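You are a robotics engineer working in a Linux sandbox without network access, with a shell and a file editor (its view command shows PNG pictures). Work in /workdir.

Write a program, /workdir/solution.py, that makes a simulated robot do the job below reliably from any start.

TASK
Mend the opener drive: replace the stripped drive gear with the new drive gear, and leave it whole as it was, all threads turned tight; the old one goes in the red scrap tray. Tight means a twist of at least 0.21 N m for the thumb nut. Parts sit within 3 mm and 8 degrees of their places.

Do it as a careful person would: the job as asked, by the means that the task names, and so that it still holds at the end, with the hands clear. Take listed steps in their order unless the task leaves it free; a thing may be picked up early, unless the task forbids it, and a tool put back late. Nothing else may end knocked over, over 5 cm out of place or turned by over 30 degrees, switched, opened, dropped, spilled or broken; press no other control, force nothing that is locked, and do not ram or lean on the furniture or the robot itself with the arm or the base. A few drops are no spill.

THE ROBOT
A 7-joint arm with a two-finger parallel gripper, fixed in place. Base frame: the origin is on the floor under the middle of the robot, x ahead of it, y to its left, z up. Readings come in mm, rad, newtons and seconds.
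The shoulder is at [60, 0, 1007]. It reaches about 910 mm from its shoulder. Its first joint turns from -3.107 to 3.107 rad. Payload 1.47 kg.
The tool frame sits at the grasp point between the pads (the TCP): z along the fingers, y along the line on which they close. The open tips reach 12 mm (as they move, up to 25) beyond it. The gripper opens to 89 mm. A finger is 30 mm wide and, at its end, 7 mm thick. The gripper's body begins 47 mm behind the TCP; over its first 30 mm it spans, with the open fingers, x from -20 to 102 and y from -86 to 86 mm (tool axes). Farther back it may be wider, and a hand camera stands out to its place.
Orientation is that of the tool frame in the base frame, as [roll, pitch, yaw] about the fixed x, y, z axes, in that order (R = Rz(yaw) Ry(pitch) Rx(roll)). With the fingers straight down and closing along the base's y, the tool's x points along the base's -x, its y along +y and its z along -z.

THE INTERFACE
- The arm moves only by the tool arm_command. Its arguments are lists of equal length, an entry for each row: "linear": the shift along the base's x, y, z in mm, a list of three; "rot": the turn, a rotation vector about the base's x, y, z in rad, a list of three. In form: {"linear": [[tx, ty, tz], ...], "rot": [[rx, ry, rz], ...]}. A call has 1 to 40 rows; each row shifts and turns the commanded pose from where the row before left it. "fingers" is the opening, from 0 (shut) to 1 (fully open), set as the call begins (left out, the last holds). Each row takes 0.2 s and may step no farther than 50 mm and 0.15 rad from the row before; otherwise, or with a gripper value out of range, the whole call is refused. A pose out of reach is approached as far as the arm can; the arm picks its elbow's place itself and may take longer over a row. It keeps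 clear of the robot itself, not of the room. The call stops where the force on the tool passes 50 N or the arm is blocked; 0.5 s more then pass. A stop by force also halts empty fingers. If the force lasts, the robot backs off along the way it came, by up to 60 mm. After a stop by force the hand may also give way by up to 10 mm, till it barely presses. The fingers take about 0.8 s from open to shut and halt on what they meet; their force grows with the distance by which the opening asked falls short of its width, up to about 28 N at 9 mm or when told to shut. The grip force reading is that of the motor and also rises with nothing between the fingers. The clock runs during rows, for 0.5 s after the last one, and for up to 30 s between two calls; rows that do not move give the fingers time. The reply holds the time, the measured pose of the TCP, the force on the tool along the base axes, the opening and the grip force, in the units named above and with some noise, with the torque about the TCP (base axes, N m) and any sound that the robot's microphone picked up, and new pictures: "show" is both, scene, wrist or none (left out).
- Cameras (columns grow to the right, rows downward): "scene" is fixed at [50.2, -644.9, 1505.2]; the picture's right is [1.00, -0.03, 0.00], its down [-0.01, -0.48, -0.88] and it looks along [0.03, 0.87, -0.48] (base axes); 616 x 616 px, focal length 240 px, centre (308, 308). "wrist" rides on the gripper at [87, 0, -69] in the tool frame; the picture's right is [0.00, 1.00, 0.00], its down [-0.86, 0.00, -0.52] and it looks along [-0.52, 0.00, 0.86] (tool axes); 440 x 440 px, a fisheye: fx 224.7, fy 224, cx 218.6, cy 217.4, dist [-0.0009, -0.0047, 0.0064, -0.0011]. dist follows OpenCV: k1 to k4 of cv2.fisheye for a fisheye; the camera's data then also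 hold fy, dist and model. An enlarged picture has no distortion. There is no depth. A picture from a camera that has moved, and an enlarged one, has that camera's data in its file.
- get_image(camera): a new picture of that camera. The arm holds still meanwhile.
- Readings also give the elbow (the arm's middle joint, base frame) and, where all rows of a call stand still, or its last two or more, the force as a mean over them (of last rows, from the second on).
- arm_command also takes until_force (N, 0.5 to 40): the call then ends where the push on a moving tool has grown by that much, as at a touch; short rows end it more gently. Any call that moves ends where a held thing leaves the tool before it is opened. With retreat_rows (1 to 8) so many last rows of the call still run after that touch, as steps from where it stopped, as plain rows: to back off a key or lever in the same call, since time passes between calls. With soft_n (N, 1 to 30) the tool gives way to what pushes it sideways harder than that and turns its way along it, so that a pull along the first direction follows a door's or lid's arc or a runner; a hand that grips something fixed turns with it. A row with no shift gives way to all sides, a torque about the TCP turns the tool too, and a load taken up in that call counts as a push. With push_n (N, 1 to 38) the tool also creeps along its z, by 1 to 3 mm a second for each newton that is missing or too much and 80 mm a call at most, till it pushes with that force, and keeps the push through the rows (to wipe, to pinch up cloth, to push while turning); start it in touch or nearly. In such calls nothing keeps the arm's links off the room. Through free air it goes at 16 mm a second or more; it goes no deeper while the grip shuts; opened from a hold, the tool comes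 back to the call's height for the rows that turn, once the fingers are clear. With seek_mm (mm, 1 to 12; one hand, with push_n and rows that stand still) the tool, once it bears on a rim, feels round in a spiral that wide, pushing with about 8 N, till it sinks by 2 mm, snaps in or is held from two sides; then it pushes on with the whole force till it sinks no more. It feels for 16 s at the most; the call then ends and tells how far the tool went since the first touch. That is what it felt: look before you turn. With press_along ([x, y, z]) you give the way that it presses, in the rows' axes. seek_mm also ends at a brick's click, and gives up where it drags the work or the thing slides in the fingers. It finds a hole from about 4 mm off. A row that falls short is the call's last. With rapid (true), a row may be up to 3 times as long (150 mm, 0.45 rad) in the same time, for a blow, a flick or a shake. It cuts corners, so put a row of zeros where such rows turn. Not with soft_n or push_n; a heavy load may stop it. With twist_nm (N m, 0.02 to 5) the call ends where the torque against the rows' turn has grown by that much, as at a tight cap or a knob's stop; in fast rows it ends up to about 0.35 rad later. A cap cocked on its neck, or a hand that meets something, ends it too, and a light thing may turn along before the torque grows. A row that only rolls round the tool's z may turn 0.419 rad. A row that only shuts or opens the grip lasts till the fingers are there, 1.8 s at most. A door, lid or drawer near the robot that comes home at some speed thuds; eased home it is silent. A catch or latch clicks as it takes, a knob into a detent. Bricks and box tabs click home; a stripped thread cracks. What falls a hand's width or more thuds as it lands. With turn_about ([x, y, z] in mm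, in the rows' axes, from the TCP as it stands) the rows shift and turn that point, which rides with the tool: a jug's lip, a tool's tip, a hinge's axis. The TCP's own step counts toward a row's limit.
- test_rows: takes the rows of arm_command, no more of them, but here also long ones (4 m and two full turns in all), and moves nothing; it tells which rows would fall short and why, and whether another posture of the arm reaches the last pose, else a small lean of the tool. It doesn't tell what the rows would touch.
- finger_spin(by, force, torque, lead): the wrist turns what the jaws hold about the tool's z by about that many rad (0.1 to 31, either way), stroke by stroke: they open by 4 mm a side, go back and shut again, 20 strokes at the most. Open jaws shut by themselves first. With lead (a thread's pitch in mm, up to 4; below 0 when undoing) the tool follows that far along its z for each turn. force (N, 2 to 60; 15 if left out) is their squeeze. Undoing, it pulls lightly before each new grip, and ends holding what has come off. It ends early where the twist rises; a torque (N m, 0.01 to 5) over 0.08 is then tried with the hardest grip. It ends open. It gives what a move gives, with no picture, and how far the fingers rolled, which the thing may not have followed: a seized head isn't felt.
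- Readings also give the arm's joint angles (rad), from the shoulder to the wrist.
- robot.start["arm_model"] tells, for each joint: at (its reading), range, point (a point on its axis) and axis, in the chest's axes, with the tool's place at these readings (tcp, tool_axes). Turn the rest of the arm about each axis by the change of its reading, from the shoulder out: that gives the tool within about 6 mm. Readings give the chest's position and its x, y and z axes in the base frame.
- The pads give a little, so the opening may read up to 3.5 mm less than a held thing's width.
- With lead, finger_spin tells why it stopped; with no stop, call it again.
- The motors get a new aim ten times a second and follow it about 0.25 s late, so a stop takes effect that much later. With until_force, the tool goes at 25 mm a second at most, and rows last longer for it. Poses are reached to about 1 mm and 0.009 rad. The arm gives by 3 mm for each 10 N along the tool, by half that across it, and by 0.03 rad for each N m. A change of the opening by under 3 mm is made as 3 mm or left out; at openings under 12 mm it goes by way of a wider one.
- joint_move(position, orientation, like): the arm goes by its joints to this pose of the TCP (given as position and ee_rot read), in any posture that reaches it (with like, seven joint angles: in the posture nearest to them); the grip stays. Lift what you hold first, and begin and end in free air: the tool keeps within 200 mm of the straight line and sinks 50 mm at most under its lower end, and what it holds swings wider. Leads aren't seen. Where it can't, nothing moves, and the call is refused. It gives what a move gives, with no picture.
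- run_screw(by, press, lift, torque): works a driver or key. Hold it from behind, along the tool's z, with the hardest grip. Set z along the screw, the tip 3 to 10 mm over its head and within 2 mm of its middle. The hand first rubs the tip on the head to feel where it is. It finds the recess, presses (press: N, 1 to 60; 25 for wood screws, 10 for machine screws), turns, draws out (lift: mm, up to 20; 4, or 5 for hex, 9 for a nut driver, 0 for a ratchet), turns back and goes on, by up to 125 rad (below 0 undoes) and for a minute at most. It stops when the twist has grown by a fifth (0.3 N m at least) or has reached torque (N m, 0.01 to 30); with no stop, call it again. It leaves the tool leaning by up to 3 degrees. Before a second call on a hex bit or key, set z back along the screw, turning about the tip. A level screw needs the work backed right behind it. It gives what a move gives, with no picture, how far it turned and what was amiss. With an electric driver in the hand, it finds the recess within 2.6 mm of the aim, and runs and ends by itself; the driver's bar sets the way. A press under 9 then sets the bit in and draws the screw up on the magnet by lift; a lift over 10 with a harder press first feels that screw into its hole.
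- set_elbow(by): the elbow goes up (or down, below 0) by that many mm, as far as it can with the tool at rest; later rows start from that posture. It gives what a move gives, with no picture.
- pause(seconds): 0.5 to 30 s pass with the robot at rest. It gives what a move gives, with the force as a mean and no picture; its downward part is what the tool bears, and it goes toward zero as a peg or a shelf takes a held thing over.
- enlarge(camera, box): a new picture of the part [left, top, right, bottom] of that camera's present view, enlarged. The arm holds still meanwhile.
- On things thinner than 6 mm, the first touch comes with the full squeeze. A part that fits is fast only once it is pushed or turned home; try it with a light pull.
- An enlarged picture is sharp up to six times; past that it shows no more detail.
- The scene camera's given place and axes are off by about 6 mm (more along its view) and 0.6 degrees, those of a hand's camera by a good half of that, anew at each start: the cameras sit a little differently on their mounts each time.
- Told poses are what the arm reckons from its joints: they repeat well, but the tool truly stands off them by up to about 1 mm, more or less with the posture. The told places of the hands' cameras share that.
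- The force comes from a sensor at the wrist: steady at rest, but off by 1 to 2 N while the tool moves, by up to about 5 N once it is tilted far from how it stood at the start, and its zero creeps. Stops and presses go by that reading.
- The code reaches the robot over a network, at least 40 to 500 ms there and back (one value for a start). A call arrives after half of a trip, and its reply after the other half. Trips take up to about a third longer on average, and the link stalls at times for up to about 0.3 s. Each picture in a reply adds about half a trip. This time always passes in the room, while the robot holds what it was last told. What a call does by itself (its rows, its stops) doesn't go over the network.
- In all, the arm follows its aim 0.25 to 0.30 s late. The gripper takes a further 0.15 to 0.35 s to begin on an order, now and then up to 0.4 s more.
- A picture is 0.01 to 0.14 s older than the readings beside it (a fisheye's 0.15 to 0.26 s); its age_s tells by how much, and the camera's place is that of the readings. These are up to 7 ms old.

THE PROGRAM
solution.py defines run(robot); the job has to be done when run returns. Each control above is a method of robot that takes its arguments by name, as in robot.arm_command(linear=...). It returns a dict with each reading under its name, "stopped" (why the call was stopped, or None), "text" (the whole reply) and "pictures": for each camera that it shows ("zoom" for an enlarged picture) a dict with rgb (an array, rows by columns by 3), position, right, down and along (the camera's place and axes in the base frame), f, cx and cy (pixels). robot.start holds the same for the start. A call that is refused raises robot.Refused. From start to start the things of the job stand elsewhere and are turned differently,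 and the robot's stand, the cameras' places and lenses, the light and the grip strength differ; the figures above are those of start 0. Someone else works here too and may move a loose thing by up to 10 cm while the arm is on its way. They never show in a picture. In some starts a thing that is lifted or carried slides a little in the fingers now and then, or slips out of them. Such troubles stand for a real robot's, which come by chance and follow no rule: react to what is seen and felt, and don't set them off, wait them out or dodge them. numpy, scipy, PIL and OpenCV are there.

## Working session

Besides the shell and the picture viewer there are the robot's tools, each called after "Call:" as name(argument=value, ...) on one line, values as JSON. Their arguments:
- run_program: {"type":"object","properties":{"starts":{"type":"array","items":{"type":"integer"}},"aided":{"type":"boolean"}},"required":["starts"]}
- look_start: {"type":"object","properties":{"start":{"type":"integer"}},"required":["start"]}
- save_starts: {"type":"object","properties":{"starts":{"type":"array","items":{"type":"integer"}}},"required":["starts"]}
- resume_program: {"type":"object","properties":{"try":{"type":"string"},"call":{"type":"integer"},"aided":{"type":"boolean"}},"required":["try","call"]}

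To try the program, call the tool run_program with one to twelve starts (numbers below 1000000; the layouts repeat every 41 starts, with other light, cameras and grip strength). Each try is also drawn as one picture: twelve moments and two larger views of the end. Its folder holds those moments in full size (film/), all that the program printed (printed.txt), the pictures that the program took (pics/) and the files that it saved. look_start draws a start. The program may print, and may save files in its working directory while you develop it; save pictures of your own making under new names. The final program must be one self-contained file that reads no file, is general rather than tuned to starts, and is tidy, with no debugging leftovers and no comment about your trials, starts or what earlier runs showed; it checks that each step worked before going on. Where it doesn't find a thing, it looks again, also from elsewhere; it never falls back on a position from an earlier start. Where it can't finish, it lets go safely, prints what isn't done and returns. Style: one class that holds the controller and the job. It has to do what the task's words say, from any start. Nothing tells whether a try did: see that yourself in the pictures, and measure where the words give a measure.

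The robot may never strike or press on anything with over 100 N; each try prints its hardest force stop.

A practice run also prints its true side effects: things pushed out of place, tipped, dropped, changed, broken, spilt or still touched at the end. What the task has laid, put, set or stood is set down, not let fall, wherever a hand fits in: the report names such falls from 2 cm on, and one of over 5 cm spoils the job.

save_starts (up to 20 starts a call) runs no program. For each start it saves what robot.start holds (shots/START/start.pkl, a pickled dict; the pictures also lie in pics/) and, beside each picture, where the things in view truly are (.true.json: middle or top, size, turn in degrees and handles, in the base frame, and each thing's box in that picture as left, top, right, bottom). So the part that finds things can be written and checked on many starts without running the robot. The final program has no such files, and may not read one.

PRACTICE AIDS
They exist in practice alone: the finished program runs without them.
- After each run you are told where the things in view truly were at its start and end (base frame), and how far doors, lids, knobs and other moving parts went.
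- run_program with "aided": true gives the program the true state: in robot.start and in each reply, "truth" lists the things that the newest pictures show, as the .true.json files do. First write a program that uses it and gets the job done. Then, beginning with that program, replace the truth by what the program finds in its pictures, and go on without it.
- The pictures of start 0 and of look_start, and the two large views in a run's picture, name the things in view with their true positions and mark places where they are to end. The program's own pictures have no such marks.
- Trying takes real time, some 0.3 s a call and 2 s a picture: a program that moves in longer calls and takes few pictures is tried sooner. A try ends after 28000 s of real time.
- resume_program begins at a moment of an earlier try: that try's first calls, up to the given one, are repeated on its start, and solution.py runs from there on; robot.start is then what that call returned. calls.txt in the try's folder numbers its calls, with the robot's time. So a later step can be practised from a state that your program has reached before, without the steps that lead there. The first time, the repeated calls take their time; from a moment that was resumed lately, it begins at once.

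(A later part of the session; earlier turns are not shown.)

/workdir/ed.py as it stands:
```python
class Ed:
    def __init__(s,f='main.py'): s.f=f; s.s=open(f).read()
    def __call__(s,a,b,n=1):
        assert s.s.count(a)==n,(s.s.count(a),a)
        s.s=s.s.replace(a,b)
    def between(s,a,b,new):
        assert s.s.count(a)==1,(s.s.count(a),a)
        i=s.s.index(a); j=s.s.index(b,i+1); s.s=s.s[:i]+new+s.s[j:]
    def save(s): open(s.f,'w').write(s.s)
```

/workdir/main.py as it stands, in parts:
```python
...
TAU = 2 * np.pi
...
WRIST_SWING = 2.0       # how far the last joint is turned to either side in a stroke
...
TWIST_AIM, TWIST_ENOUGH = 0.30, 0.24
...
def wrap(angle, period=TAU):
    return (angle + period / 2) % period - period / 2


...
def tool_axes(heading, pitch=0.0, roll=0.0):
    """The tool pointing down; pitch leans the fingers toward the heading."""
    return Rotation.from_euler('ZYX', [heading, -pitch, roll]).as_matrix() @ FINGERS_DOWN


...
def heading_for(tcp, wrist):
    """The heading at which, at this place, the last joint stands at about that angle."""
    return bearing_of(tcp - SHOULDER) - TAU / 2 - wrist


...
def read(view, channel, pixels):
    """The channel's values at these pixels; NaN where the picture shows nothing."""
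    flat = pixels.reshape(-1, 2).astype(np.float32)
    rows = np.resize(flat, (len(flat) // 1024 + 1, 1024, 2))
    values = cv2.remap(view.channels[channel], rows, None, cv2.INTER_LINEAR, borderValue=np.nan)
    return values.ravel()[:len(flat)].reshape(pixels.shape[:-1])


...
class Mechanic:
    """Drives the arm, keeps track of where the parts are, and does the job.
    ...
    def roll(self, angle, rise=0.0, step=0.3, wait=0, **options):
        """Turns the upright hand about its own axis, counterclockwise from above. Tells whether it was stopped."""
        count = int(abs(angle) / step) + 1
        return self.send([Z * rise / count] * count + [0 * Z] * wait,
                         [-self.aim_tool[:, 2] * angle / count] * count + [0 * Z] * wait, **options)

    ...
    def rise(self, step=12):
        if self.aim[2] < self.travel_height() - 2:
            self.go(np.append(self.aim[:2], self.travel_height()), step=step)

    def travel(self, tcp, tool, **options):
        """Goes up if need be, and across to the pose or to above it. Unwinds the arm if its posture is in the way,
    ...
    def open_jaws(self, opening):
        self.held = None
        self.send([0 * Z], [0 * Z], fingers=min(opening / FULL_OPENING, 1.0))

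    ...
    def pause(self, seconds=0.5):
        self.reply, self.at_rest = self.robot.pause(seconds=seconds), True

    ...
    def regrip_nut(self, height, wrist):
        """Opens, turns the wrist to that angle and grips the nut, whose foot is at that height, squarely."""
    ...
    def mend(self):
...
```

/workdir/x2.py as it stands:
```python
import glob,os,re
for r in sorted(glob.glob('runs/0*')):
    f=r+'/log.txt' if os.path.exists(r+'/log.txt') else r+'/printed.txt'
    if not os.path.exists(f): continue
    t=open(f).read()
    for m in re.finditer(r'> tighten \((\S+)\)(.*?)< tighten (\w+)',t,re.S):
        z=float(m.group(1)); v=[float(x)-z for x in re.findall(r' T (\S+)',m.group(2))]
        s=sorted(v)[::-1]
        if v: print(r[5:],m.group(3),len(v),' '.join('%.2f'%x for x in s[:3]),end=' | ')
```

Call:
resume_program(try="044_start36", call=457, aided=true)

```text
start 36: the program ran to its end; ended at 743 s after 29 calls; force stops 0; side effects: og nut is still touched; picture: runs/050_start36/film.png
truly, at the start (base frame, mm): new drive gear middle [613.0, 426.0, 758.0], turned -4.0 degrees; shaft bracket middle [488.0, 502.0, 830.0], turned -45.0 degrees; limit gear middle [488.0, 502.0, 844.0], turned -45.0 degrees; thumb nut middle [488.0, 502.0, 858.0], turned -45.0 degrees; stripped drive gear middle [488.0, 502.0, 804.0], turned -45.0 degrees; scrap top [349.0, 676.0, 744.0], turned -47.0 degrees
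truly, at the end (base frame, mm): new drive gear middle [488.0, 502.0, 804.0], turned 135.0 degrees; shaft bracket middle [488.0, 503.0, 830.0], turned -45.0 degrees; limit gear middle [488.0, 503.0, 844.0], turned -41.0 degrees; thumb nut middle [488.0, 502.0, 858.0], turned 172.0 degrees; stripped drive gear middle [343.0, 675.0, 762.0], turned -134.0 degrees; scrap top [349.0, 676.0, 744.0], turned -47.0 degrees; red scrap tray middle [349.0, 676.0, 755.0], turned -47.0 degrees; leaflet middle [692.0, 772.0, 873.0], turned -29.0 degrees
break-away twist 0.19 [0.02, 0.14, 0.15, 0.19, 0.11, 0.17, 0.14, 0.14, 0.11, 0.1, 0.09, 0.06, 0.04, 0.04, 0.03, 0.04, 0.04, 0.04, 0.05, 0.03, 0.04, 0.04]
```

Call:
resume_program(try="044_start37", call=457, aided=true)

```text
start 37: the program ran to its end; ended at 754 s after 29 calls; force stops 0; side effects: og nut is still touched; picture: runs/051_start37/film.png
truly, at the start (base frame, mm): new drive gear middle [400.0, 371.0, 758.0], turned -113.0 degrees; shaft bracket middle [346.0, 573.0, 830.0], turned -45.0 degrees; limit gear middle [346.0, 573.0, 844.0], turned -45.0 degrees; thumb nut middle [346.0, 573.0, 858.0], turned -45.0 degrees; stripped drive gear middle [346.0, 573.0, 804.0], turned -45.0 degrees; scrap top [151.0, 715.0, 744.0], turned -21.0 degrees
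truly, at the end (base frame, mm): new drive gear middle [346.0, 573.0, 804.0], turned 136.0 degrees; shaft bracket middle [347.0, 573.0, 830.0], turned -44.0 degrees; limit gear middle [346.0, 573.0, 844.0], turned -38.0 degrees; thumb nut middle [346.0, 573.0, 858.0], turned 138.0 degrees; stripped drive gear middle [160.0, 691.0, 762.0], turned -45.0 degrees; scrap top [151.0, 715.0, 744.0], turned -21.0 degrees; red scrap tray middle [151.0, 715.0, 755.0], turned -21.0 degrees; leaflet middle [549.0, 859.0, 873.0], turned -47.0 degrees
break-away twist 0.24 [0.2, 0.2, 0.11, 0.15, 0.13, 0.23, 0.13, 0.11, 0.1, 0.15, 0.24, 0.09, 0.15, 0.11, 0.13, 0.07, 0.09, 0.08, 0.08, 0.06, 0.06, 0.05]
```

Call:
resume_program(try="044_start38", call=437, aided=true)

```text
start 38: the program ran to its end; ended at 750 s after 30 calls; force stops 0; side effects: og nut is still touched; picture: runs/052_start38/film.png
truly, at the start (base frame, mm): new drive gear middle [521.0, 285.0, 758.0], turned -153.0 degrees; shaft bracket middle [417.0, 431.0, 830.0], turned -45.0 degrees; limit gear middle [417.0, 431.0, 844.0], turned -45.0 degrees; thumb nut middle [417.0, 431.0, 858.0], turned -45.0 degrees; stripped drive gear middle [417.0, 431.0, 804.0], turned -45.0 degrees; scrap top [235.0, 533.0, 744.0], turned -49.0 degrees; leaflet middle [570.0, 586.0, 873.0], turned -42.0 degrees; red scrap tray middle [235.0, 533.0, 755.0], turned -49.0 degrees
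truly, at the end (base frame, mm): new drive gear middle [418.0, 431.0, 804.0], turned 135.0 degrees; shaft bracket middle [417.0, 432.0, 830.0], turned -44.0 degrees; limit gear middle [417.0, 432.0, 844.0], turned -45.0 degrees; thumb nut middle [417.0, 431.0, 858.0], turned 18.0 degrees; stripped drive gear middle [237.0, 534.0, 762.0], turned -45.0 degrees; scrap top [235.0, 533.0, 744.0], turned -49.0 degrees; leaflet middle [570.0, 586.0, 873.0], turned -42.0 degrees; red scrap tray middle [235.0, 533.0, 755.0], turned -49.0 degrees
break-away twist 0.22 [0.02, 0.13, 0.1, 0.16, 0.07, 0.1, 0.09, 0.12, 0.07, 0.08, 0.03, 0.0, 0.0, 0.07, 0.08, 0.11, 0.15, 0.11, 0.12, 0.12, 0.11, 0.22]
```

Call:
resume_program(try="044_start39", call=472, aided=true)

```text
start 39: the program ran to its end; ended at 849 s after 29 calls; force stops 0; side effects: og nut is still touched; picture: runs/053_start39/film.png
truly, at the start (base frame, mm): new drive gear middle [493.0, 348.0, 758.0], turned 133.0 degrees; shaft bracket middle [417.0, 502.0, 830.0], turned -45.0 degrees; limit gear middle [417.0, 502.0, 844.0], turned -45.0 degrees; thumb nut middle [417.0, 502.0, 858.0], turned -45.0 degrees; stripped drive gear middle [417.0, 502.0, 804.0], turned -45.0 degrees; scrap top [272.0, 621.0, 744.0], turned -64.0 degrees; red scrap tray middle [272.0, 621.0, 755.0], turned -64.0 degrees
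truly, at the end (base frame, mm): new drive gear middle [417.0, 503.0, 804.0], turned -44.0 degrees; shaft bracket middle [417.0, 503.0, 830.0], turned -45.0 degrees; limit gear middle [417.0, 502.0, 844.0], turned -40.0 degrees; thumb nut middle [417.0, 502.0, 858.0], turned -157.0 degrees; stripped drive gear middle [271.0, 620.0, 762.0], turned -45.0 degrees; scrap top [272.0, 621.0, 744.0], turned -64.0 degrees; red scrap tray middle [272.0, 621.0, 755.0], turned -64.0 degrees; leaflet middle [593.0, 761.0, 873.0], turned -49.0 degrees
break-away twist 0.33 [0.27, 0.15, 0.12, 0.33, 0.18, 0.1, 0.1, 0.13, 0.19, 0.1, 0.0, 0.15, 0.07, 0.13, 0.04, 0.06, 0.04, 0.04, 0.04, 0.04, 0.03, 0.04]
```

Call:
resume_program(try="044_start40", call=472, aided=true)

```text
start 40: the program ran to its end; ended at 749 s after 29 calls; force stops 0; side effects: og nut is still touched; picture: runs/054_start40/film.png
truly, at the start (base frame, mm): new drive gear middle [551.0, 516.0, 758.0], turned 98.0 degrees; shaft bracket middle [382.0, 537.0, 830.0], turned -45.0 degrees; limit gear middle [382.0, 537.0, 844.0], turned -45.0 degrees; thumb nut middle [382.0, 537.0, 858.0], turned -45.0 degrees; stripped drive gear middle [382.0, 537.0, 804.0], turned -45.0 degrees; scrap top [267.0, 706.0, 744.0], turned -74.0 degrees; red scrap tray middle [267.0, 706.0, 755.0], turned -74.0 degrees
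truly, at the end (base frame, mm): new drive gear middle [382.0, 538.0, 804.0], turned -45.0 degrees; shaft bracket middle [382.0, 538.0, 830.0], turned -44.0 degrees; limit gear middle [382.0, 538.0, 844.0], turned -42.0 degrees; thumb nut middle [382.0, 537.0, 858.0], turned -153.0 degrees; stripped drive gear middle [258.0, 687.0, 762.0], turned -45.0 degrees; scrap top [267.0, 706.0, 744.0], turned -74.0 degrees; red scrap tray middle [267.0, 706.0, 755.0], turned -74.0 degrees; leaflet middle [550.0, 843.0, 873.0], turned -44.0 degrees
break-away twist 0.25 [0.09, 0.05, 0.03, 0.04, 0.02, 0.11, 0.08, 0.11, 0.11, 0.18, 0.13, 0.13, 0.15, 0.21, 0.25, 0.23, 0.19, 0.1, 0.15, 0.03, 0.13, 0.08]
```

```bash
cd /workdir && cat > h_probe.py <<'E'

def run(robot):
    m = Mechanic(robot)
    def nut_of(r): return next(t for t in r['truth'] if t['name'] == 'thumb nut')
    def yaw(): return nut_of(robot.get_image(camera='wrist'))['yaw']
    m.pause(); nut = nut_of(robot.get_image(camera='wrist')); y0 = nut['yaw']
    print(nut)
    m.origin = np.array([*nut['centre'][:2], 740.0]); m.bearing = m.heading
    m.travel(m.origin, tool_axes(heading_for(m.origin, 0.5)), fingers=1.0)
    idle = m.regrip_nut(112.5, 0.5)
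    zero = idle['torque'][2]
    rel = lambda: int((y0 - yaw() + 180) % 360 - 180)
    print('after grip', rel())
    m.roll(0.5, step=0.05); print('loosened to', rel())
    m.roll(-0.2, step=0.05)
    out = []
    for _ in range(60):
        m.roll(-0.012, wait=2); out.append((rel(), round(m.reply['torque'][2] - zero, 2)))
        if out[-1][1] > 0.5: break
    print(' '.join('%d:%.2f' % o for o in out))
    m.open_jaws(45); m.rise()
E
cat main.py h_probe.py > solution.py
```

```text
(no output)
```

Call:
resume_program(try="044_start36", call=457, aided=true)

```text
start 36: the program ran to its end; ended at 808 s after 133 calls; force stops 0; side effects: none; picture: runs/055_start36/film.png
truly, at the start (base frame, mm): new drive gear middle [613.0, 426.0, 758.0], turned -4.0 degrees; shaft bracket middle [488.0, 502.0, 830.0], turned -45.0 degrees; limit gear middle [488.0, 502.0, 844.0], turned -45.0 degrees; thumb nut middle [488.0, 502.0, 858.0], turned -45.0 degrees; stripped drive gear middle [488.0, 502.0, 804.0], turned -45.0 degrees; scrap top [349.0, 676.0, 744.0], turned -47.0 degrees
truly, at the end (base frame, mm): new drive gear middle [488.0, 502.0, 804.0], turned 132.0 degrees; shaft bracket middle [488.0, 502.0, 830.0], turned -46.0 degrees; limit gear middle [488.0, 502.0, 844.0], turned -56.0 degrees; thumb nut middle [488.0, 502.0, 858.0], turned 151.0 degrees; stripped drive gear middle [343.0, 675.0, 762.0], turned -134.0 degrees; scrap top [349.0, 676.0, 744.0], turned -47.0 degrees; red scrap tray middle [349.0, 676.0, 755.0], turned -47.0 degrees; leaflet middle [692.0, 772.0, 873.0], turned -29.0 degrees
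{'name': 'thumb nut', 'centre': [488.0, 502.0, 858.0], 'size': [30.0, 30.0, 12.0], 'yaw': 159.0, 'tilt': 0, 'foot_top_z': [852.0, 864.0]}
after grip 0
loosened to -26
-14:0.03 -13:0.03 -12:0.02 -12:0.04 -11:0.04 -10:0.04 -9:0.05 -8:0.05 -7:0.04 -6:0.08 -5:0.04 -5:0.08 -4:0.06 -4:0.07 -3:0.00 -3:0.11 -2:0.10 -2:0.09 -2:0.19 -1:0.23 -1:0.14 -1:0.24 0:0.18 0:0.29 1:0.23 1:0.22 1:0.32 2:0.29 2:0.33 3:0.21 3:0.21 3:0.28 4:0.22 4:0.18 4:0.31 5:0.25 5:0.24 5:0.35 6:0.20 6:0.28 6:0.20 6:0.24 6:0.25 7:0.32 7:0.16 7:0.24 7:0.25 7:0.25 7:0.28 8:0.26 8:0.17 8:0.20 8:0.15 8:0.15 8:0.16 8:0.12 8:0.23 8:0.07 8:0.21 8:0.06
```

Call:
resume_program(try="044_start33", call=458, aided=true)

```text
start 33: the program ran to its end; ended at 851 s after 134 calls; force stops 0; side effects: none; picture: runs/056_start33/film.png
truly, at the start (base frame, mm): new drive gear middle [441.0, 237.0, 758.0], turned 84.0 degrees; shaft bracket middle [382.0, 396.0, 830.0], turned -45.0 degrees; limit gear middle [382.0, 396.0, 844.0], turned -45.0 degrees; thumb nut middle [382.0, 396.0, 858.0], turned -45.0 degrees; stripped drive gear middle [382.0, 396.0, 804.0], turned -45.0 degrees; scrap top [199.0, 491.0, 744.0], turned -47.0 degrees; seed fence middle [-29.0, 643.0, 763.0], turned -45.0 degrees; seed fence middle [1.0, 672.0, 763.0], turned -45.0 degrees; red scrap tray middle [199.0, 491.0, 755.0], turned -47.0 degrees; feeder perch middle [34.0, 706.0, 771.0], turned -45.0 degrees; feeder perch middle [64.0, 735.0, 771.0], turned -45.0 degrees
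truly, at the end (base frame, mm): new drive gear middle [382.0, 396.0, 804.0], turned -47.0 degrees; shaft bracket middle [383.0, 396.0, 830.0], turned -45.0 degrees; limit gear middle [382.0, 396.0, 844.0], turned -53.0 degrees; thumb nut middle [382.0, 396.0, 858.0], turned 43.0 degrees; stripped drive gear middle [200.0, 493.0, 762.0], turned -45.0 degrees; scrap top [199.0, 491.0, 744.0], turned -47.0 degrees; red scrap tray middle [199.0, 491.0, 755.0], turned -47.0 degrees; leaflet middle [630.0, 645.0, 873.0], turned -51.0 degrees
{'name': 'thumb nut', 'centre': [382.0, 396.0, 858.0], 'size': [30.0, 30.0, 12.0], 'yaw': 50.0, 'tilt': 0, 'foot_top_z': [852.0, 864.0]}
after grip 0
loosened to -21
-9:0.03 -8:0.04 -8:0.04 -7:0.05 -6:0.05 -6:0.05 -5:0.10 -5:0.11 -4:0.06 -3:0.11 -3:0.19 -2:0.21 -1:0.14 -1:0.14 -1:0.14 0:0.22 0:0.23 1:0.30 1:0.28 1:0.20 2:0.23 2:0.38 3:0.33 3:0.18 4:0.34 4:0.36 4:0.23 5:0.18 5:0.36 5:0.30 4:0.39 5:0.29 5:0.25 5:0.34 5:0.34 5:0.24 6:0.19 6:0.18 6:0.25 6:0.15 6:0.10 6:0.09 7:0.25 7:0.15 7:0.10 7:0.13 7:0.07 7:0.19 7:0.23 7:0.08 7:0.11 7:0.11 7:0.06 7:0.11 7:0.12 7:0.17 7:0.14 7:0.11 7:0.10 7:0.06
```

Call:
resume_program(try="044_start36", call=3, aided=true)

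```text
start 36: the program ran to its end; ended at 109 s after 134 calls; force stops 0; side effects: none; picture: runs/057_start36/film.png
truly, at the start (base frame, mm): new drive gear middle [613.0, 426.0, 758.0], turned -4.0 degrees; shaft bracket middle [488.0, 502.0, 830.0], turned -45.0 degrees; limit gear middle [488.0, 502.0, 844.0], turned -45.0 degrees; thumb nut middle [488.0, 502.0, 858.0], turned -45.0 degrees; stripped drive gear middle [488.0, 502.0, 804.0], turned -45.0 degrees; scrap top [349.0, 676.0, 744.0], turned -47.0 degrees
truly, at the end (base frame, mm): new drive gear middle [613.0, 426.0, 758.0], turned -4.0 degrees; shaft bracket middle [488.0, 502.0, 830.0], turned -46.0 degrees; limit gear middle [488.0, 502.0, 844.0], turned -46.0 degrees; thumb nut middle [488.0, 502.0, 858.0], turned -47.0 degrees; stripped drive gear middle [488.0, 502.0, 804.0], turned -45.0 degrees; scrap top [349.0, 676.0, 744.0], turned -47.0 degrees; red scrap tray middle [349.0, 676.0, 755.0], turned -47.0 degrees; leaflet middle [692.0, 772.0, 873.0], turned -29.0 degrees
{'name': 'thumb nut', 'centre': [488.0, 502.0, 858.0], 'size': [30.0, 30.0, 12.0], 'yaw': -45.0, 'tilt': 0, 'foot_top_z': [852.0, 864.0]}
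after grip 0
loosened to -13
-4:0.21 -4:0.22 -3:0.22 -3:0.30 -2:0.27 -2:0.36 -2:0.30 -1:0.29 -1:0.34 0:0.31 0:0.35 0:0.40 0:0.43 0:0.29 0:0.33 0:0.37 0:0.32 0:0.27 0:0.29 1:0.27 1:0.25 1:0.26 1:0.20 1:0.17 1:0.18 1:0.18 1:0.17 1:0.17 1:0.21 1:0.22 1:0.23 1:0.16 1:0.21 1:0.20 1:0.08 1:0.10 1:0.09 1:0.04 1:0.02 1:0.08 1:0.01 1:0.07 1:0.02 1:-0.04 1:-0.02 1:-0.02 1:0.00 1:0.08 1:0.10 1:0.14 1:0.17 1:0.20 1:0.22 1:0.25 1:0.33 1:0.39 2:0.35 2:0.34 2:0.34 2:0.20
```

```bash
cd /workdir && cmp main.py final.py && cat > h_probe.py <<'E'

def run(robot):
    m = Mechanic(robot)
    def of(r, name='thumb nut'): return next(t for t in r['truth'] if t['name'] == name)
    m.pause(); r = robot.get_image(camera='wrist'); nut = of(r); y0 = nut['yaw']; l0 = of(r, 'limit gear')['yaw']
    m.origin = np.array([*nut['centre'][:2], 740.0]); m.bearing = m.heading
    m.travel(m.origin, tool_axes(heading_for(m.origin, 0.5)), fingers=1.0)
    rel = lambda r: int((y0 - of(r)['yaw'] + 180) % 360 - 180)
    for _ in range(3):
        idle = m.regrip_nut(112.5, 0.5); zero = idle['torque'][2]
        m.roll(0.6, step=0.05); r = robot.get_image(camera='wrist')
        if rel(r) < -20: break
    m.roll(-np.radians(-rel(r) - 17), step=0.05)
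    env = {}
    for _ in range(55):
        m.roll(-0.01, wait=2); t = m.reply['torque'][2] - zero
        a = rel(robot.get_image(camera='wrist')); env[a] = max(env.get(a, 0), t)
        if a >= 3: break
    print('ENV', ' '.join('%d:%.2f' % o for o in sorted(env.items())))
    m.open_jaws(45); m.rise()
E
cat main.py h_probe.py > solution.py
```

```text
(no output)
```

Call:
resume_program(try="044_start36", call=3, aided=true)

```text
start 36: the program ran to its end; ended at 96 s after 105 calls; force stops 0; side effects: none; picture: runs/058_start36/film.png
truly, at the start (base frame, mm): new drive gear middle [613.0, 426.0, 758.0], turned -4.0 degrees; shaft bracket middle [488.0, 502.0, 830.0], turned -45.0 degrees; limit gear middle [488.0, 502.0, 844.0], turned -45.0 degrees; thumb nut middle [488.0, 502.0, 858.0], turned -45.0 degrees; stripped drive gear middle [488.0, 502.0, 804.0], turned -45.0 degrees; scrap top [349.0, 676.0, 744.0], turned -47.0 degrees
truly, at the end (base frame, mm): new drive gear middle [613.0, 426.0, 758.0], turned -4.0 degrees; shaft bracket middle [488.0, 502.0, 830.0], turned -46.0 degrees; limit gear middle [488.0, 502.0, 844.0], turned -58.0 degrees; thumb nut middle [488.0, 502.0, 858.0], turned -48.0 degrees; stripped drive gear middle [488.0, 502.0, 804.0], turned -49.0 degrees; scrap top [349.0, 676.0, 744.0], turned -47.0 degrees; red scrap tray middle [349.0, 676.0, 755.0], turned -47.0 degrees; leaflet middle [692.0, 772.0, 873.0], turned -29.0 degrees
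ENV -19:0.05 -18:0.04 -17:0.07 -16:0.05 -15:0.05 -14:0.07 -13:0.06 -12:0.06 -11:0.07 -10:0.07 -9:0.09 -8:0.11 -7:0.12 -6:0.13 -5:0.15 -4:0.18 -3:0.24 -2:0.22 -1:0.28 0:0.21 1:0.29 2:0.33 3:0.29
```

Call:
resume_program(try="044_start31", call=3, aided=true)

```text
start 31: the program ran to its end; ended at 82 s after 101 calls; force stops 0; side effects: none; picture: runs/059_start31/film.png
truly, at the start (base frame, mm): new drive gear middle [503.0, 362.0, 758.0], turned 175.0 degrees; shaft bracket middle [382.0, 467.0, 830.0], turned -45.0 degrees; limit gear middle [382.0, 467.0, 844.0], turned -45.0 degrees; thumb nut middle [382.0, 467.0, 858.0], turned -45.0 degrees; stripped drive gear middle [382.0, 467.0, 804.0], turned -45.0 degrees; scrap top [180.0, 542.0, 744.0], turned -44.0 degrees
truly, at the end (base frame, mm): new drive gear middle [503.0, 362.0, 758.0], turned 175.0 degrees; shaft bracket middle [382.0, 467.0, 830.0], turned -46.0 degrees; limit gear middle [382.0, 467.0, 844.0], turned -59.0 degrees; thumb nut middle [382.0, 467.0, 858.0], turned -48.0 degrees; stripped drive gear middle [382.0, 467.0, 804.0], turned -49.0 degrees; scrap top [180.0, 542.0, 744.0], turned -44.0 degrees; leaflet middle [505.0, 651.0, 873.0], turned -45.0 degrees; red scrap tray middle [180.0, 542.0, 755.0], turned -44.0 degrees
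ENV -16:0.05 -15:0.08 -14:0.07 -13:0.09 -12:0.09 -11:0.14 -10:0.11 -9:0.17 -8:0.09 -7:0.17 -6:0.24 -5:0.21 -4:0.15 -3:0.30 -2:0.29 -1:0.31 0:0.16 1:0.28 2:0.24 3:0.41
```

Call:
resume_program(try="044_start38", call=3, aided=true)

```text
start 38: the program ran to its end; ended at 101 s after 105 calls; force stops 0; side effects: none; picture: runs/060_start38/film.png
truly, at the start (base frame, mm): new drive gear middle [521.0, 285.0, 758.0], turned -153.0 degrees; shaft bracket middle [417.0, 431.0, 830.0], turned -45.0 degrees; limit gear middle [417.0, 431.0, 844.0], turned -45.0 degrees; thumb nut middle [417.0, 431.0, 858.0], turned -45.0 degrees; stripped drive gear middle [417.0, 431.0, 804.0], turned -45.0 degrees; scrap top [235.0, 533.0, 744.0], turned -49.0 degrees; leaflet middle [570.0, 586.0, 873.0], turned -42.0 degrees; red scrap tray middle [235.0, 533.0, 755.0], turned -49.0 degrees
truly, at the end (base frame, mm): new drive gear middle [521.0, 285.0, 758.0], turned -153.0 degrees; shaft bracket middle [417.0, 431.0, 830.0], turned -46.0 degrees; limit gear middle [417.0, 431.0, 844.0], turned -59.0 degrees; thumb nut middle [417.0, 431.0, 858.0], turned -48.0 degrees; stripped drive gear middle [417.0, 431.0, 804.0], turned -49.0 degrees; scrap top [235.0, 533.0, 744.0], turned -49.0 degrees; leaflet middle [570.0, 586.0, 873.0], turned -42.0 degrees; red scrap tray middle [235.0, 533.0, 755.0], turned -49.0 degrees
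ENV -17:0.03 -16:0.05 -15:0.07 -14:0.04 -13:0.05 -12:0.06 -11:0.08 -10:0.11 -9:0.15 -8:0.12 -7:0.13 -6:0.18 -5:0.19 -4:0.21 -3:0.24 -2:0.28 -1:0.26 0:0.22 1:0.33 2:0.36 3:0.33
```

Call:
resume_program(try="044_start31", call=445, aided=true)

```text
start 31: the program ran to its end; ended at 742 s after 121 calls; force stops 0; side effects: none; picture: runs/061_start31/film.png
truly, at the start (base frame, mm): new drive gear middle [503.0, 362.0, 758.0], turned 175.0 degrees; shaft bracket middle [382.0, 467.0, 830.0], turned -45.0 degrees; limit gear middle [382.0, 467.0, 844.0], turned -45.0 degrees; thumb nut middle [382.0, 467.0, 858.0], turned -45.0 degrees; stripped drive gear middle [382.0, 467.0, 804.0], turned -45.0 degrees; scrap top [180.0, 542.0, 744.0], turned -44.0 degrees
truly, at the end (base frame, mm): new drive gear middle [381.0, 466.0, 804.0], turned 134.0 degrees; shaft bracket middle [381.0, 467.0, 830.0], turned -46.0 degrees; limit gear middle [382.0, 467.0, 844.0], turned -55.0 degrees; thumb nut middle [382.0, 467.0, 858.0], turned -23.0 degrees; stripped drive gear middle [181.0, 544.0, 762.0], turned -45.0 degrees; scrap top [180.0, 542.0, 744.0], turned -44.0 degrees; leaflet middle [505.0, 651.0, 873.0], turned -45.0 degrees; red scrap tray middle [180.0, 542.0, 755.0], turned -44.0 degrees
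ENV -16:0.04 -15:0.04 -14:0.03 -13:0.05 -12:0.06 -11:0.05 -10:0.09 -9:0.09 -8:0.11 -7:0.16 -6:0.19 -5:0.22 -4:0.22 -3:0.36 -2:0.30 -1:0.32 0:0.38 1:0.40 2:0.30 3:0.30
```

Call:
resume_program(try="044_start38", call=437, aided=true)

```text
start 38: the program ran to its end; ended at 824 s after 124 calls; force stops 0; side effects: none; picture: runs/062_start38/film.png
truly, at the start (base frame, mm): new drive gear middle [521.0, 285.0, 758.0], turned -153.0 degrees; shaft bracket middle [417.0, 431.0, 830.0], turned -45.0 degrees; limit gear middle [417.0, 431.0, 844.0], turned -45.0 degrees; thumb nut middle [417.0, 431.0, 858.0], turned -45.0 degrees; stripped drive gear middle [417.0, 431.0, 804.0], turned -45.0 degrees; scrap top [235.0, 533.0, 744.0], turned -49.0 degrees; leaflet middle [570.0, 586.0, 873.0], turned -42.0 degrees; red scrap tray middle [235.0, 533.0, 755.0], turned -49.0 degrees
truly, at the end (base frame, mm): new drive gear middle [418.0, 431.0, 804.0], turned 133.0 degrees; shaft bracket middle [417.0, 431.0, 830.0], turned -46.0 degrees; limit gear middle [417.0, 432.0, 844.0], turned -57.0 degrees; thumb nut middle [417.0, 431.0, 858.0], turned 12.0 degrees; stripped drive gear middle [237.0, 534.0, 762.0], turned -45.0 degrees; scrap top [235.0, 533.0, 744.0], turned -49.0 degrees; leaflet middle [570.0, 586.0, 873.0], turned -42.0 degrees; red scrap tray middle [235.0, 533.0, 755.0], turned -49.0 degrees
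ENV -16:0.04 -15:0.04 -14:0.04 -13:0.06 -12:0.05 -11:0.08 -10:0.10 -9:0.06 -8:0.20 -7:0.16 -6:0.23 -5:0.30 -4:0.37 -3:0.28 -2:0.29 -1:0.31 0:0.31 1:0.41 2:0.40 3:0.29
```

Call:
resume_program(try="044_start37", call=457, aided=true)

```text
start 37: the program ran to its end; ended at 804 s after 100 calls; force stops 0; side effects: none; picture: runs/063_start37/film.png
truly, at the start (base frame, mm): new drive gear middle [400.0, 371.0, 758.0], turned -113.0 degrees; shaft bracket middle [346.0, 573.0, 830.0], turned -45.0 degrees; limit gear middle [346.0, 573.0, 844.0], turned -45.0 degrees; thumb nut middle [346.0, 573.0, 858.0], turned -45.0 degrees; stripped drive gear middle [346.0, 573.0, 804.0], turned -45.0 degrees; scrap top [151.0, 715.0, 744.0], turned -21.0 degrees
truly, at the end (base frame, mm): new drive gear middle [347.0, 573.0, 804.0], turned 133.0 degrees; shaft bracket middle [347.0, 573.0, 830.0], turned -45.0 degrees; limit gear middle [346.0, 573.0, 844.0], turned -52.0 degrees; thumb nut middle [346.0, 573.0, 858.0], turned 125.0 degrees; stripped drive gear middle [160.0, 691.0, 762.0], turned -45.0 degrees; scrap top [151.0, 715.0, 744.0], turned -21.0 degrees; red scrap tray middle [151.0, 715.0, 755.0], turned -21.0 degrees; leaflet middle [549.0, 859.0, 873.0], turned -47.0 degrees
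ENV -16:0.03 -15:0.03 -14:0.03 -13:0.03 -12:0.04 -11:0.04 -10:0.04 -9:0.06 -8:0.07 -7:0.10 -6:0.17 -5:0.14 -4:0.11 -3:0.23 -2:0.16 -1:0.31 0:0.31 1:0.34 2:0.35 3:0.22
```

```bash
cd /workdir && python x2.py | tr '|' '\n' | awk 'NF>3{print $4, $3, $2, $1}' | sort -n | head -6; python - <<'E'
from ed import Ed
rep=Ed()
rep("TWIST_AIM, TWIST_ENOUGH = 0.30, 0.24\n","TWIST_AIM, TWIST_ENOUGH = 0.42, 0.26\n")
rep("NUT_DRAG = 0.04 ","NUT_DRAG = 0.07 ")
rep('''        twists = []
        while len(twists) < 20 and self.wrist < WRIST_SWING + 0.6:
            self.roll(-0.03, wait=2)
            twists.append(self.reply['torque'][2] - zero)
            if twists[-1] > TWIST_AIM:
                return True
        return np.sum(np.array(twists) > TWIST_ENOUGH) >= 2
''','''        twist = 0.0
        for _ in range(20):
            if twist > TWIST_AIM or self.wrist > WRIST_SWING + 0.6:
                break
            self.roll(-0.03, wait=2)
            twist = max(twist, self.reply['torque'][2] - zero)
        return twist > TWIST_ENOUGH
''')
rep.save()
E
python - <<'E'
t=open('/workdir/h_probe.py').read()
t=t.replace("    m = Mechanic(robot)\n","    m = Mechanic(robot); m.mend()\n")
t=t.replace("    m.origin = np.array([*nut['centre'][:2], 740.0]); m.bearing = m.heading\n","    print('LIMIT', round(np.degrees(wrap(np.radians(l0) - m.bearing, TAU / 16)), 1))\n")
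open('/workdir/h_probe2.py','w').write(t)
E
cat main.py h_probe2.py > solution.py; python -m py_compile solution.py && echo ok
```

```text
0.25 14 False 020_start23
0.26 20 False 035_start132
0.28 20 True 022_start13
0.29 20 True 028_start27
0.29 20 True 028_start55
0.29 20 True 043_start145
ok
```

Call:
run_program(starts=[33,36,37,145], aided=true)

```text
start 33: the program ran to its end; ended at 850 s after 581 calls; force stops 0; side effects: none; picture: runs/064_start33/film.png
truly, at the start (base frame, mm): new drive gear middle [441.0, 237.0, 758.0], turned 84.0 degrees; shaft bracket middle [382.0, 396.0, 830.0], turned -45.0 degrees; limit gear middle [382.0, 396.0, 844.0], turned -45.0 degrees; thumb nut middle [382.0, 396.0, 858.0], turned -45.0 degrees; stripped drive gear middle [382.0, 396.0, 804.0], turned -45.0 degrees; scrap top [199.0, 491.0, 744.0], turned -47.0 degrees; seed fence middle [-29.0, 643.0, 763.0], turned -45.0 degrees; seed fence middle [1.0, 672.0, 763.0], turned -45.0 degrees; red scrap tray middle [199.0, 491.0, 755.0], turned -47.0 degrees; feeder perch middle [34.0, 706.0, 771.0], turned -45.0 degrees; feeder perch middle [64.0, 735.0, 771.0], turned -45.0 degrees
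truly, at the end (base frame, mm): new drive gear middle [382.0, 396.0, 804.0], turned -47.0 degrees; shaft bracket middle [382.0, 396.0, 830.0], turned -46.0 degrees; limit gear middle [382.0, 395.0, 844.0], turned -58.0 degrees; thumb nut middle [382.0, 396.0, 858.0], turned 35.0 degrees; stripped drive gear middle [200.0, 493.0, 762.0], turned -45.0 degrees; scrap top [199.0, 491.0, 744.0], turned -47.0 degrees; red scrap tray middle [199.0, 491.0, 755.0], turned -47.0 degrees; leaflet middle [630.0, 645.0, 873.0], turned -51.0 degrees
The drive is mended and the stripped gear is in the scrap tray.
LIMIT -1.0
ENV -17:0.03 -16:0.04 -15:0.03 -14:0.02 -13:0.04 -12:0.05 -11:0.12 -10:0.06 -9:0.19 -8:0.18 -7:0.19 -6:0.28 -5:0.31 -4:0.24 -3:0.26 -2:0.33 -1:0.35 0:0.31 1:0.42 2:0.32 3:0.29

start 36: the program ran to its end; ended at 812 s after 585 calls; force stops 0; side effects: none; picture: runs/064_start36/film.png
truly, at the start (base frame, mm): new drive gear middle [613.0, 426.0, 758.0], turned -4.0 degrees; shaft bracket middle [488.0, 502.0, 830.0], turned -45.0 degrees; limit gear middle [488.0, 502.0, 844.0], turned -45.0 degrees; thumb nut middle [488.0, 502.0, 858.0], turned -45.0 degrees; stripped drive gear middle [488.0, 502.0, 804.0], turned -45.0 degrees; scrap top [349.0, 676.0, 744.0], turned -47.0 degrees
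truly, at the end (base frame, mm): new drive gear middle [488.0, 502.0, 804.0], turned -47.0 degrees; shaft bracket middle [488.0, 502.0, 830.0], turned -46.0 degrees; limit gear middle [488.0, 502.0, 844.0], turned -54.0 degrees; thumb nut middle [488.0, 502.0, 858.0], turned -176.0 degrees; stripped drive gear middle [342.0, 670.0, 762.0], turned -135.0 degrees; scrap top [349.0, 676.0, 744.0], turned -47.0 degrees; red scrap tray middle [349.0, 676.0, 755.0], turned -47.0 degrees; leaflet middle [692.0, 772.0, 873.0], turned -29.0 degrees
The drive is mended and the stripped gear is in the scrap tray.
LIMIT -1.1
ENV -17:0.04 -16:0.03 -15:0.05 -14:0.05 -13:0.05 -12:0.05 -11:0.07 -10:0.06 -9:0.09 -8:0.11 -7:0.20 -6:0.20 -5:0.27 -4:0.32 -3:0.27 -2:0.30 -1:0.39 0:0.25 1:0.30 2:0.35 3:0.24

start 37: the program ran to its end; ended at 829 s after 588 calls; force stops 0; side effects: none; picture: runs/064_start37/film.png
truly, at the start (base frame, mm): new drive gear middle [400.0, 371.0, 758.0], turned -113.0 degrees; shaft bracket middle [346.0, 573.0, 830.0], turned -45.0 degrees; limit gear middle [346.0, 573.0, 844.0], turned -45.0 degrees; thumb nut middle [346.0, 573.0, 858.0], turned -45.0 degrees; stripped drive gear middle [346.0, 573.0, 804.0], turned -45.0 degrees; scrap top [151.0, 715.0, 744.0], turned -21.0 degrees
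truly, at the end (base frame, mm): new drive gear middle [346.0, 573.0, 804.0], turned 134.0 degrees; shaft bracket middle [346.0, 572.0, 830.0], turned -45.0 degrees; limit gear middle [346.0, 573.0, 844.0], turned -54.0 degrees; thumb nut middle [346.0, 573.0, 858.0], turned -160.0 degrees; stripped drive gear middle [161.0, 690.0, 762.0], turned -45.0 degrees; scrap top [151.0, 715.0, 744.0], turned -21.0 degrees; red scrap tray middle [151.0, 715.0, 755.0], turned -21.0 degrees; leaflet middle [549.0, 859.0, 873.0], turned -47.0 degrees
The drive is mended and the stripped gear is in the scrap tray.
LIMIT -0.2
ENV -16:0.03 -15:0.04 -14:0.03 -13:0.02 -12:0.03 -11:0.05 -10:0.06 -9:0.10 -8:0.13 -7:0.12 -6:0.21 -5:0.21 -4:0.27 -3:0.35 -2:0.35 -1:0.24 0:0.38 1:0.40 2:0.31 3:0.30

start 145: the program ran to its end; ended at 909 s after 586 calls; force stops 0; side effects: none; picture: runs/064_start145/film.png
truly, at the start (base frame, mm): new drive gear middle [414.0, 276.0, 758.0], turned 83.0 degrees; shaft bracket middle [382.0, 467.0, 830.0], turned -45.0 degrees; limit gear middle [382.0, 467.0, 844.0], turned -45.0 degrees; thumb nut middle [382.0, 467.0, 858.0], turned -45.0 degrees; stripped drive gear middle [382.0, 467.0, 804.0], turned -45.0 degrees; scrap top [256.0, 620.0, 744.0], turned -15.0 degrees; red scrap tray middle [256.0, 620.0, 755.0], turned -15.0 degrees
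truly, at the end (base frame, mm): new drive gear middle [382.0, 467.0, 804.0], turned -48.0 degrees; shaft bracket middle [381.0, 467.0, 830.0], turned -45.0 degrees; limit gear middle [382.0, 467.0, 844.0], turned -55.0 degrees; thumb nut middle [382.0, 467.0, 858.0], turned -15.0 degrees; stripped drive gear middle [256.0, 619.0, 762.0], turned -50.0 degrees; scrap top [256.0, 620.0, 744.0], turned -15.0 degrees; red scrap tray middle [256.0, 620.0, 755.0], turned -15.0 degrees; leaflet middle [558.0, 799.0, 873.0], turned -43.0 degrees
The drive is mended and the stripped gear is in the scrap tray.
LIMIT -1.1
ENV -17:0.02 -16:0.04 -15:0.05 -14:0.05 -13:0.04 -12:0.05 -11:0.05 -10:0.07 -9:0.01 -8:0.05 -7:0.07 -6:0.18 -5:0.28 -4:0.25 -3:0.35 -2:0.24 -1:0.27 0:0.36 1:0.21 2:0.43 3:0.23
```

```bash
cd /workdir && cp main.py solution.py
```

```text
(no output)
```

```bash
cd /workdir && cmp main.py solution.py && echo same && wc -l solution.py && ls | head -100
```

```text
same
1418 solution.py
__pycache__
a.png
aided.py
an.py
b.png
cal.pkl
common.py
dbg.py
dv.py
e1.py
e2.py
e3.py
e4.py
e5.py
e6.py
ed.py
final.py
h_check.py
h_drop.py
h_flip.py
h_gear.py
h_gear2.py
h_place.py
h_probe.py
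h_probe2.py
h_res.py
ik.py
m.py
main.py
main_v1.py
main_v10.py
main_v11.py
main_v2.py
main_v3.py
main_v4.py
main_v5.py
main_v6.py
main_v7.py
main_v8.py
main_v9.py
mech.py
mk.sh
mkres.py
mounts.pkl
ortho.py
pics
runs
sd.sh
shots
show.py
sk.sh
solution.py
start0
t1.py
t10.py
t11.py
t2.py
t3.py
t4.py
t5.py
t6.py
t7.py
t8.py
t9.py
tab.py
tints.pkl
u1.py
u2.py
u3.py
u4.py
u5.py
v1.py
views.pkl
vis.py
w1.py
w2.py
w3.py
w4.py
w5.py
w6.py
x1.py
x2.py
x3.py
x4.py
x5.py
x6.py
x7.py
x8.py
y1.py
y10.py
y11.py
y2.py
y3.py
y4.py
y5.py
y6.py
y7.py
y8.py
y9.py
z1.py
```

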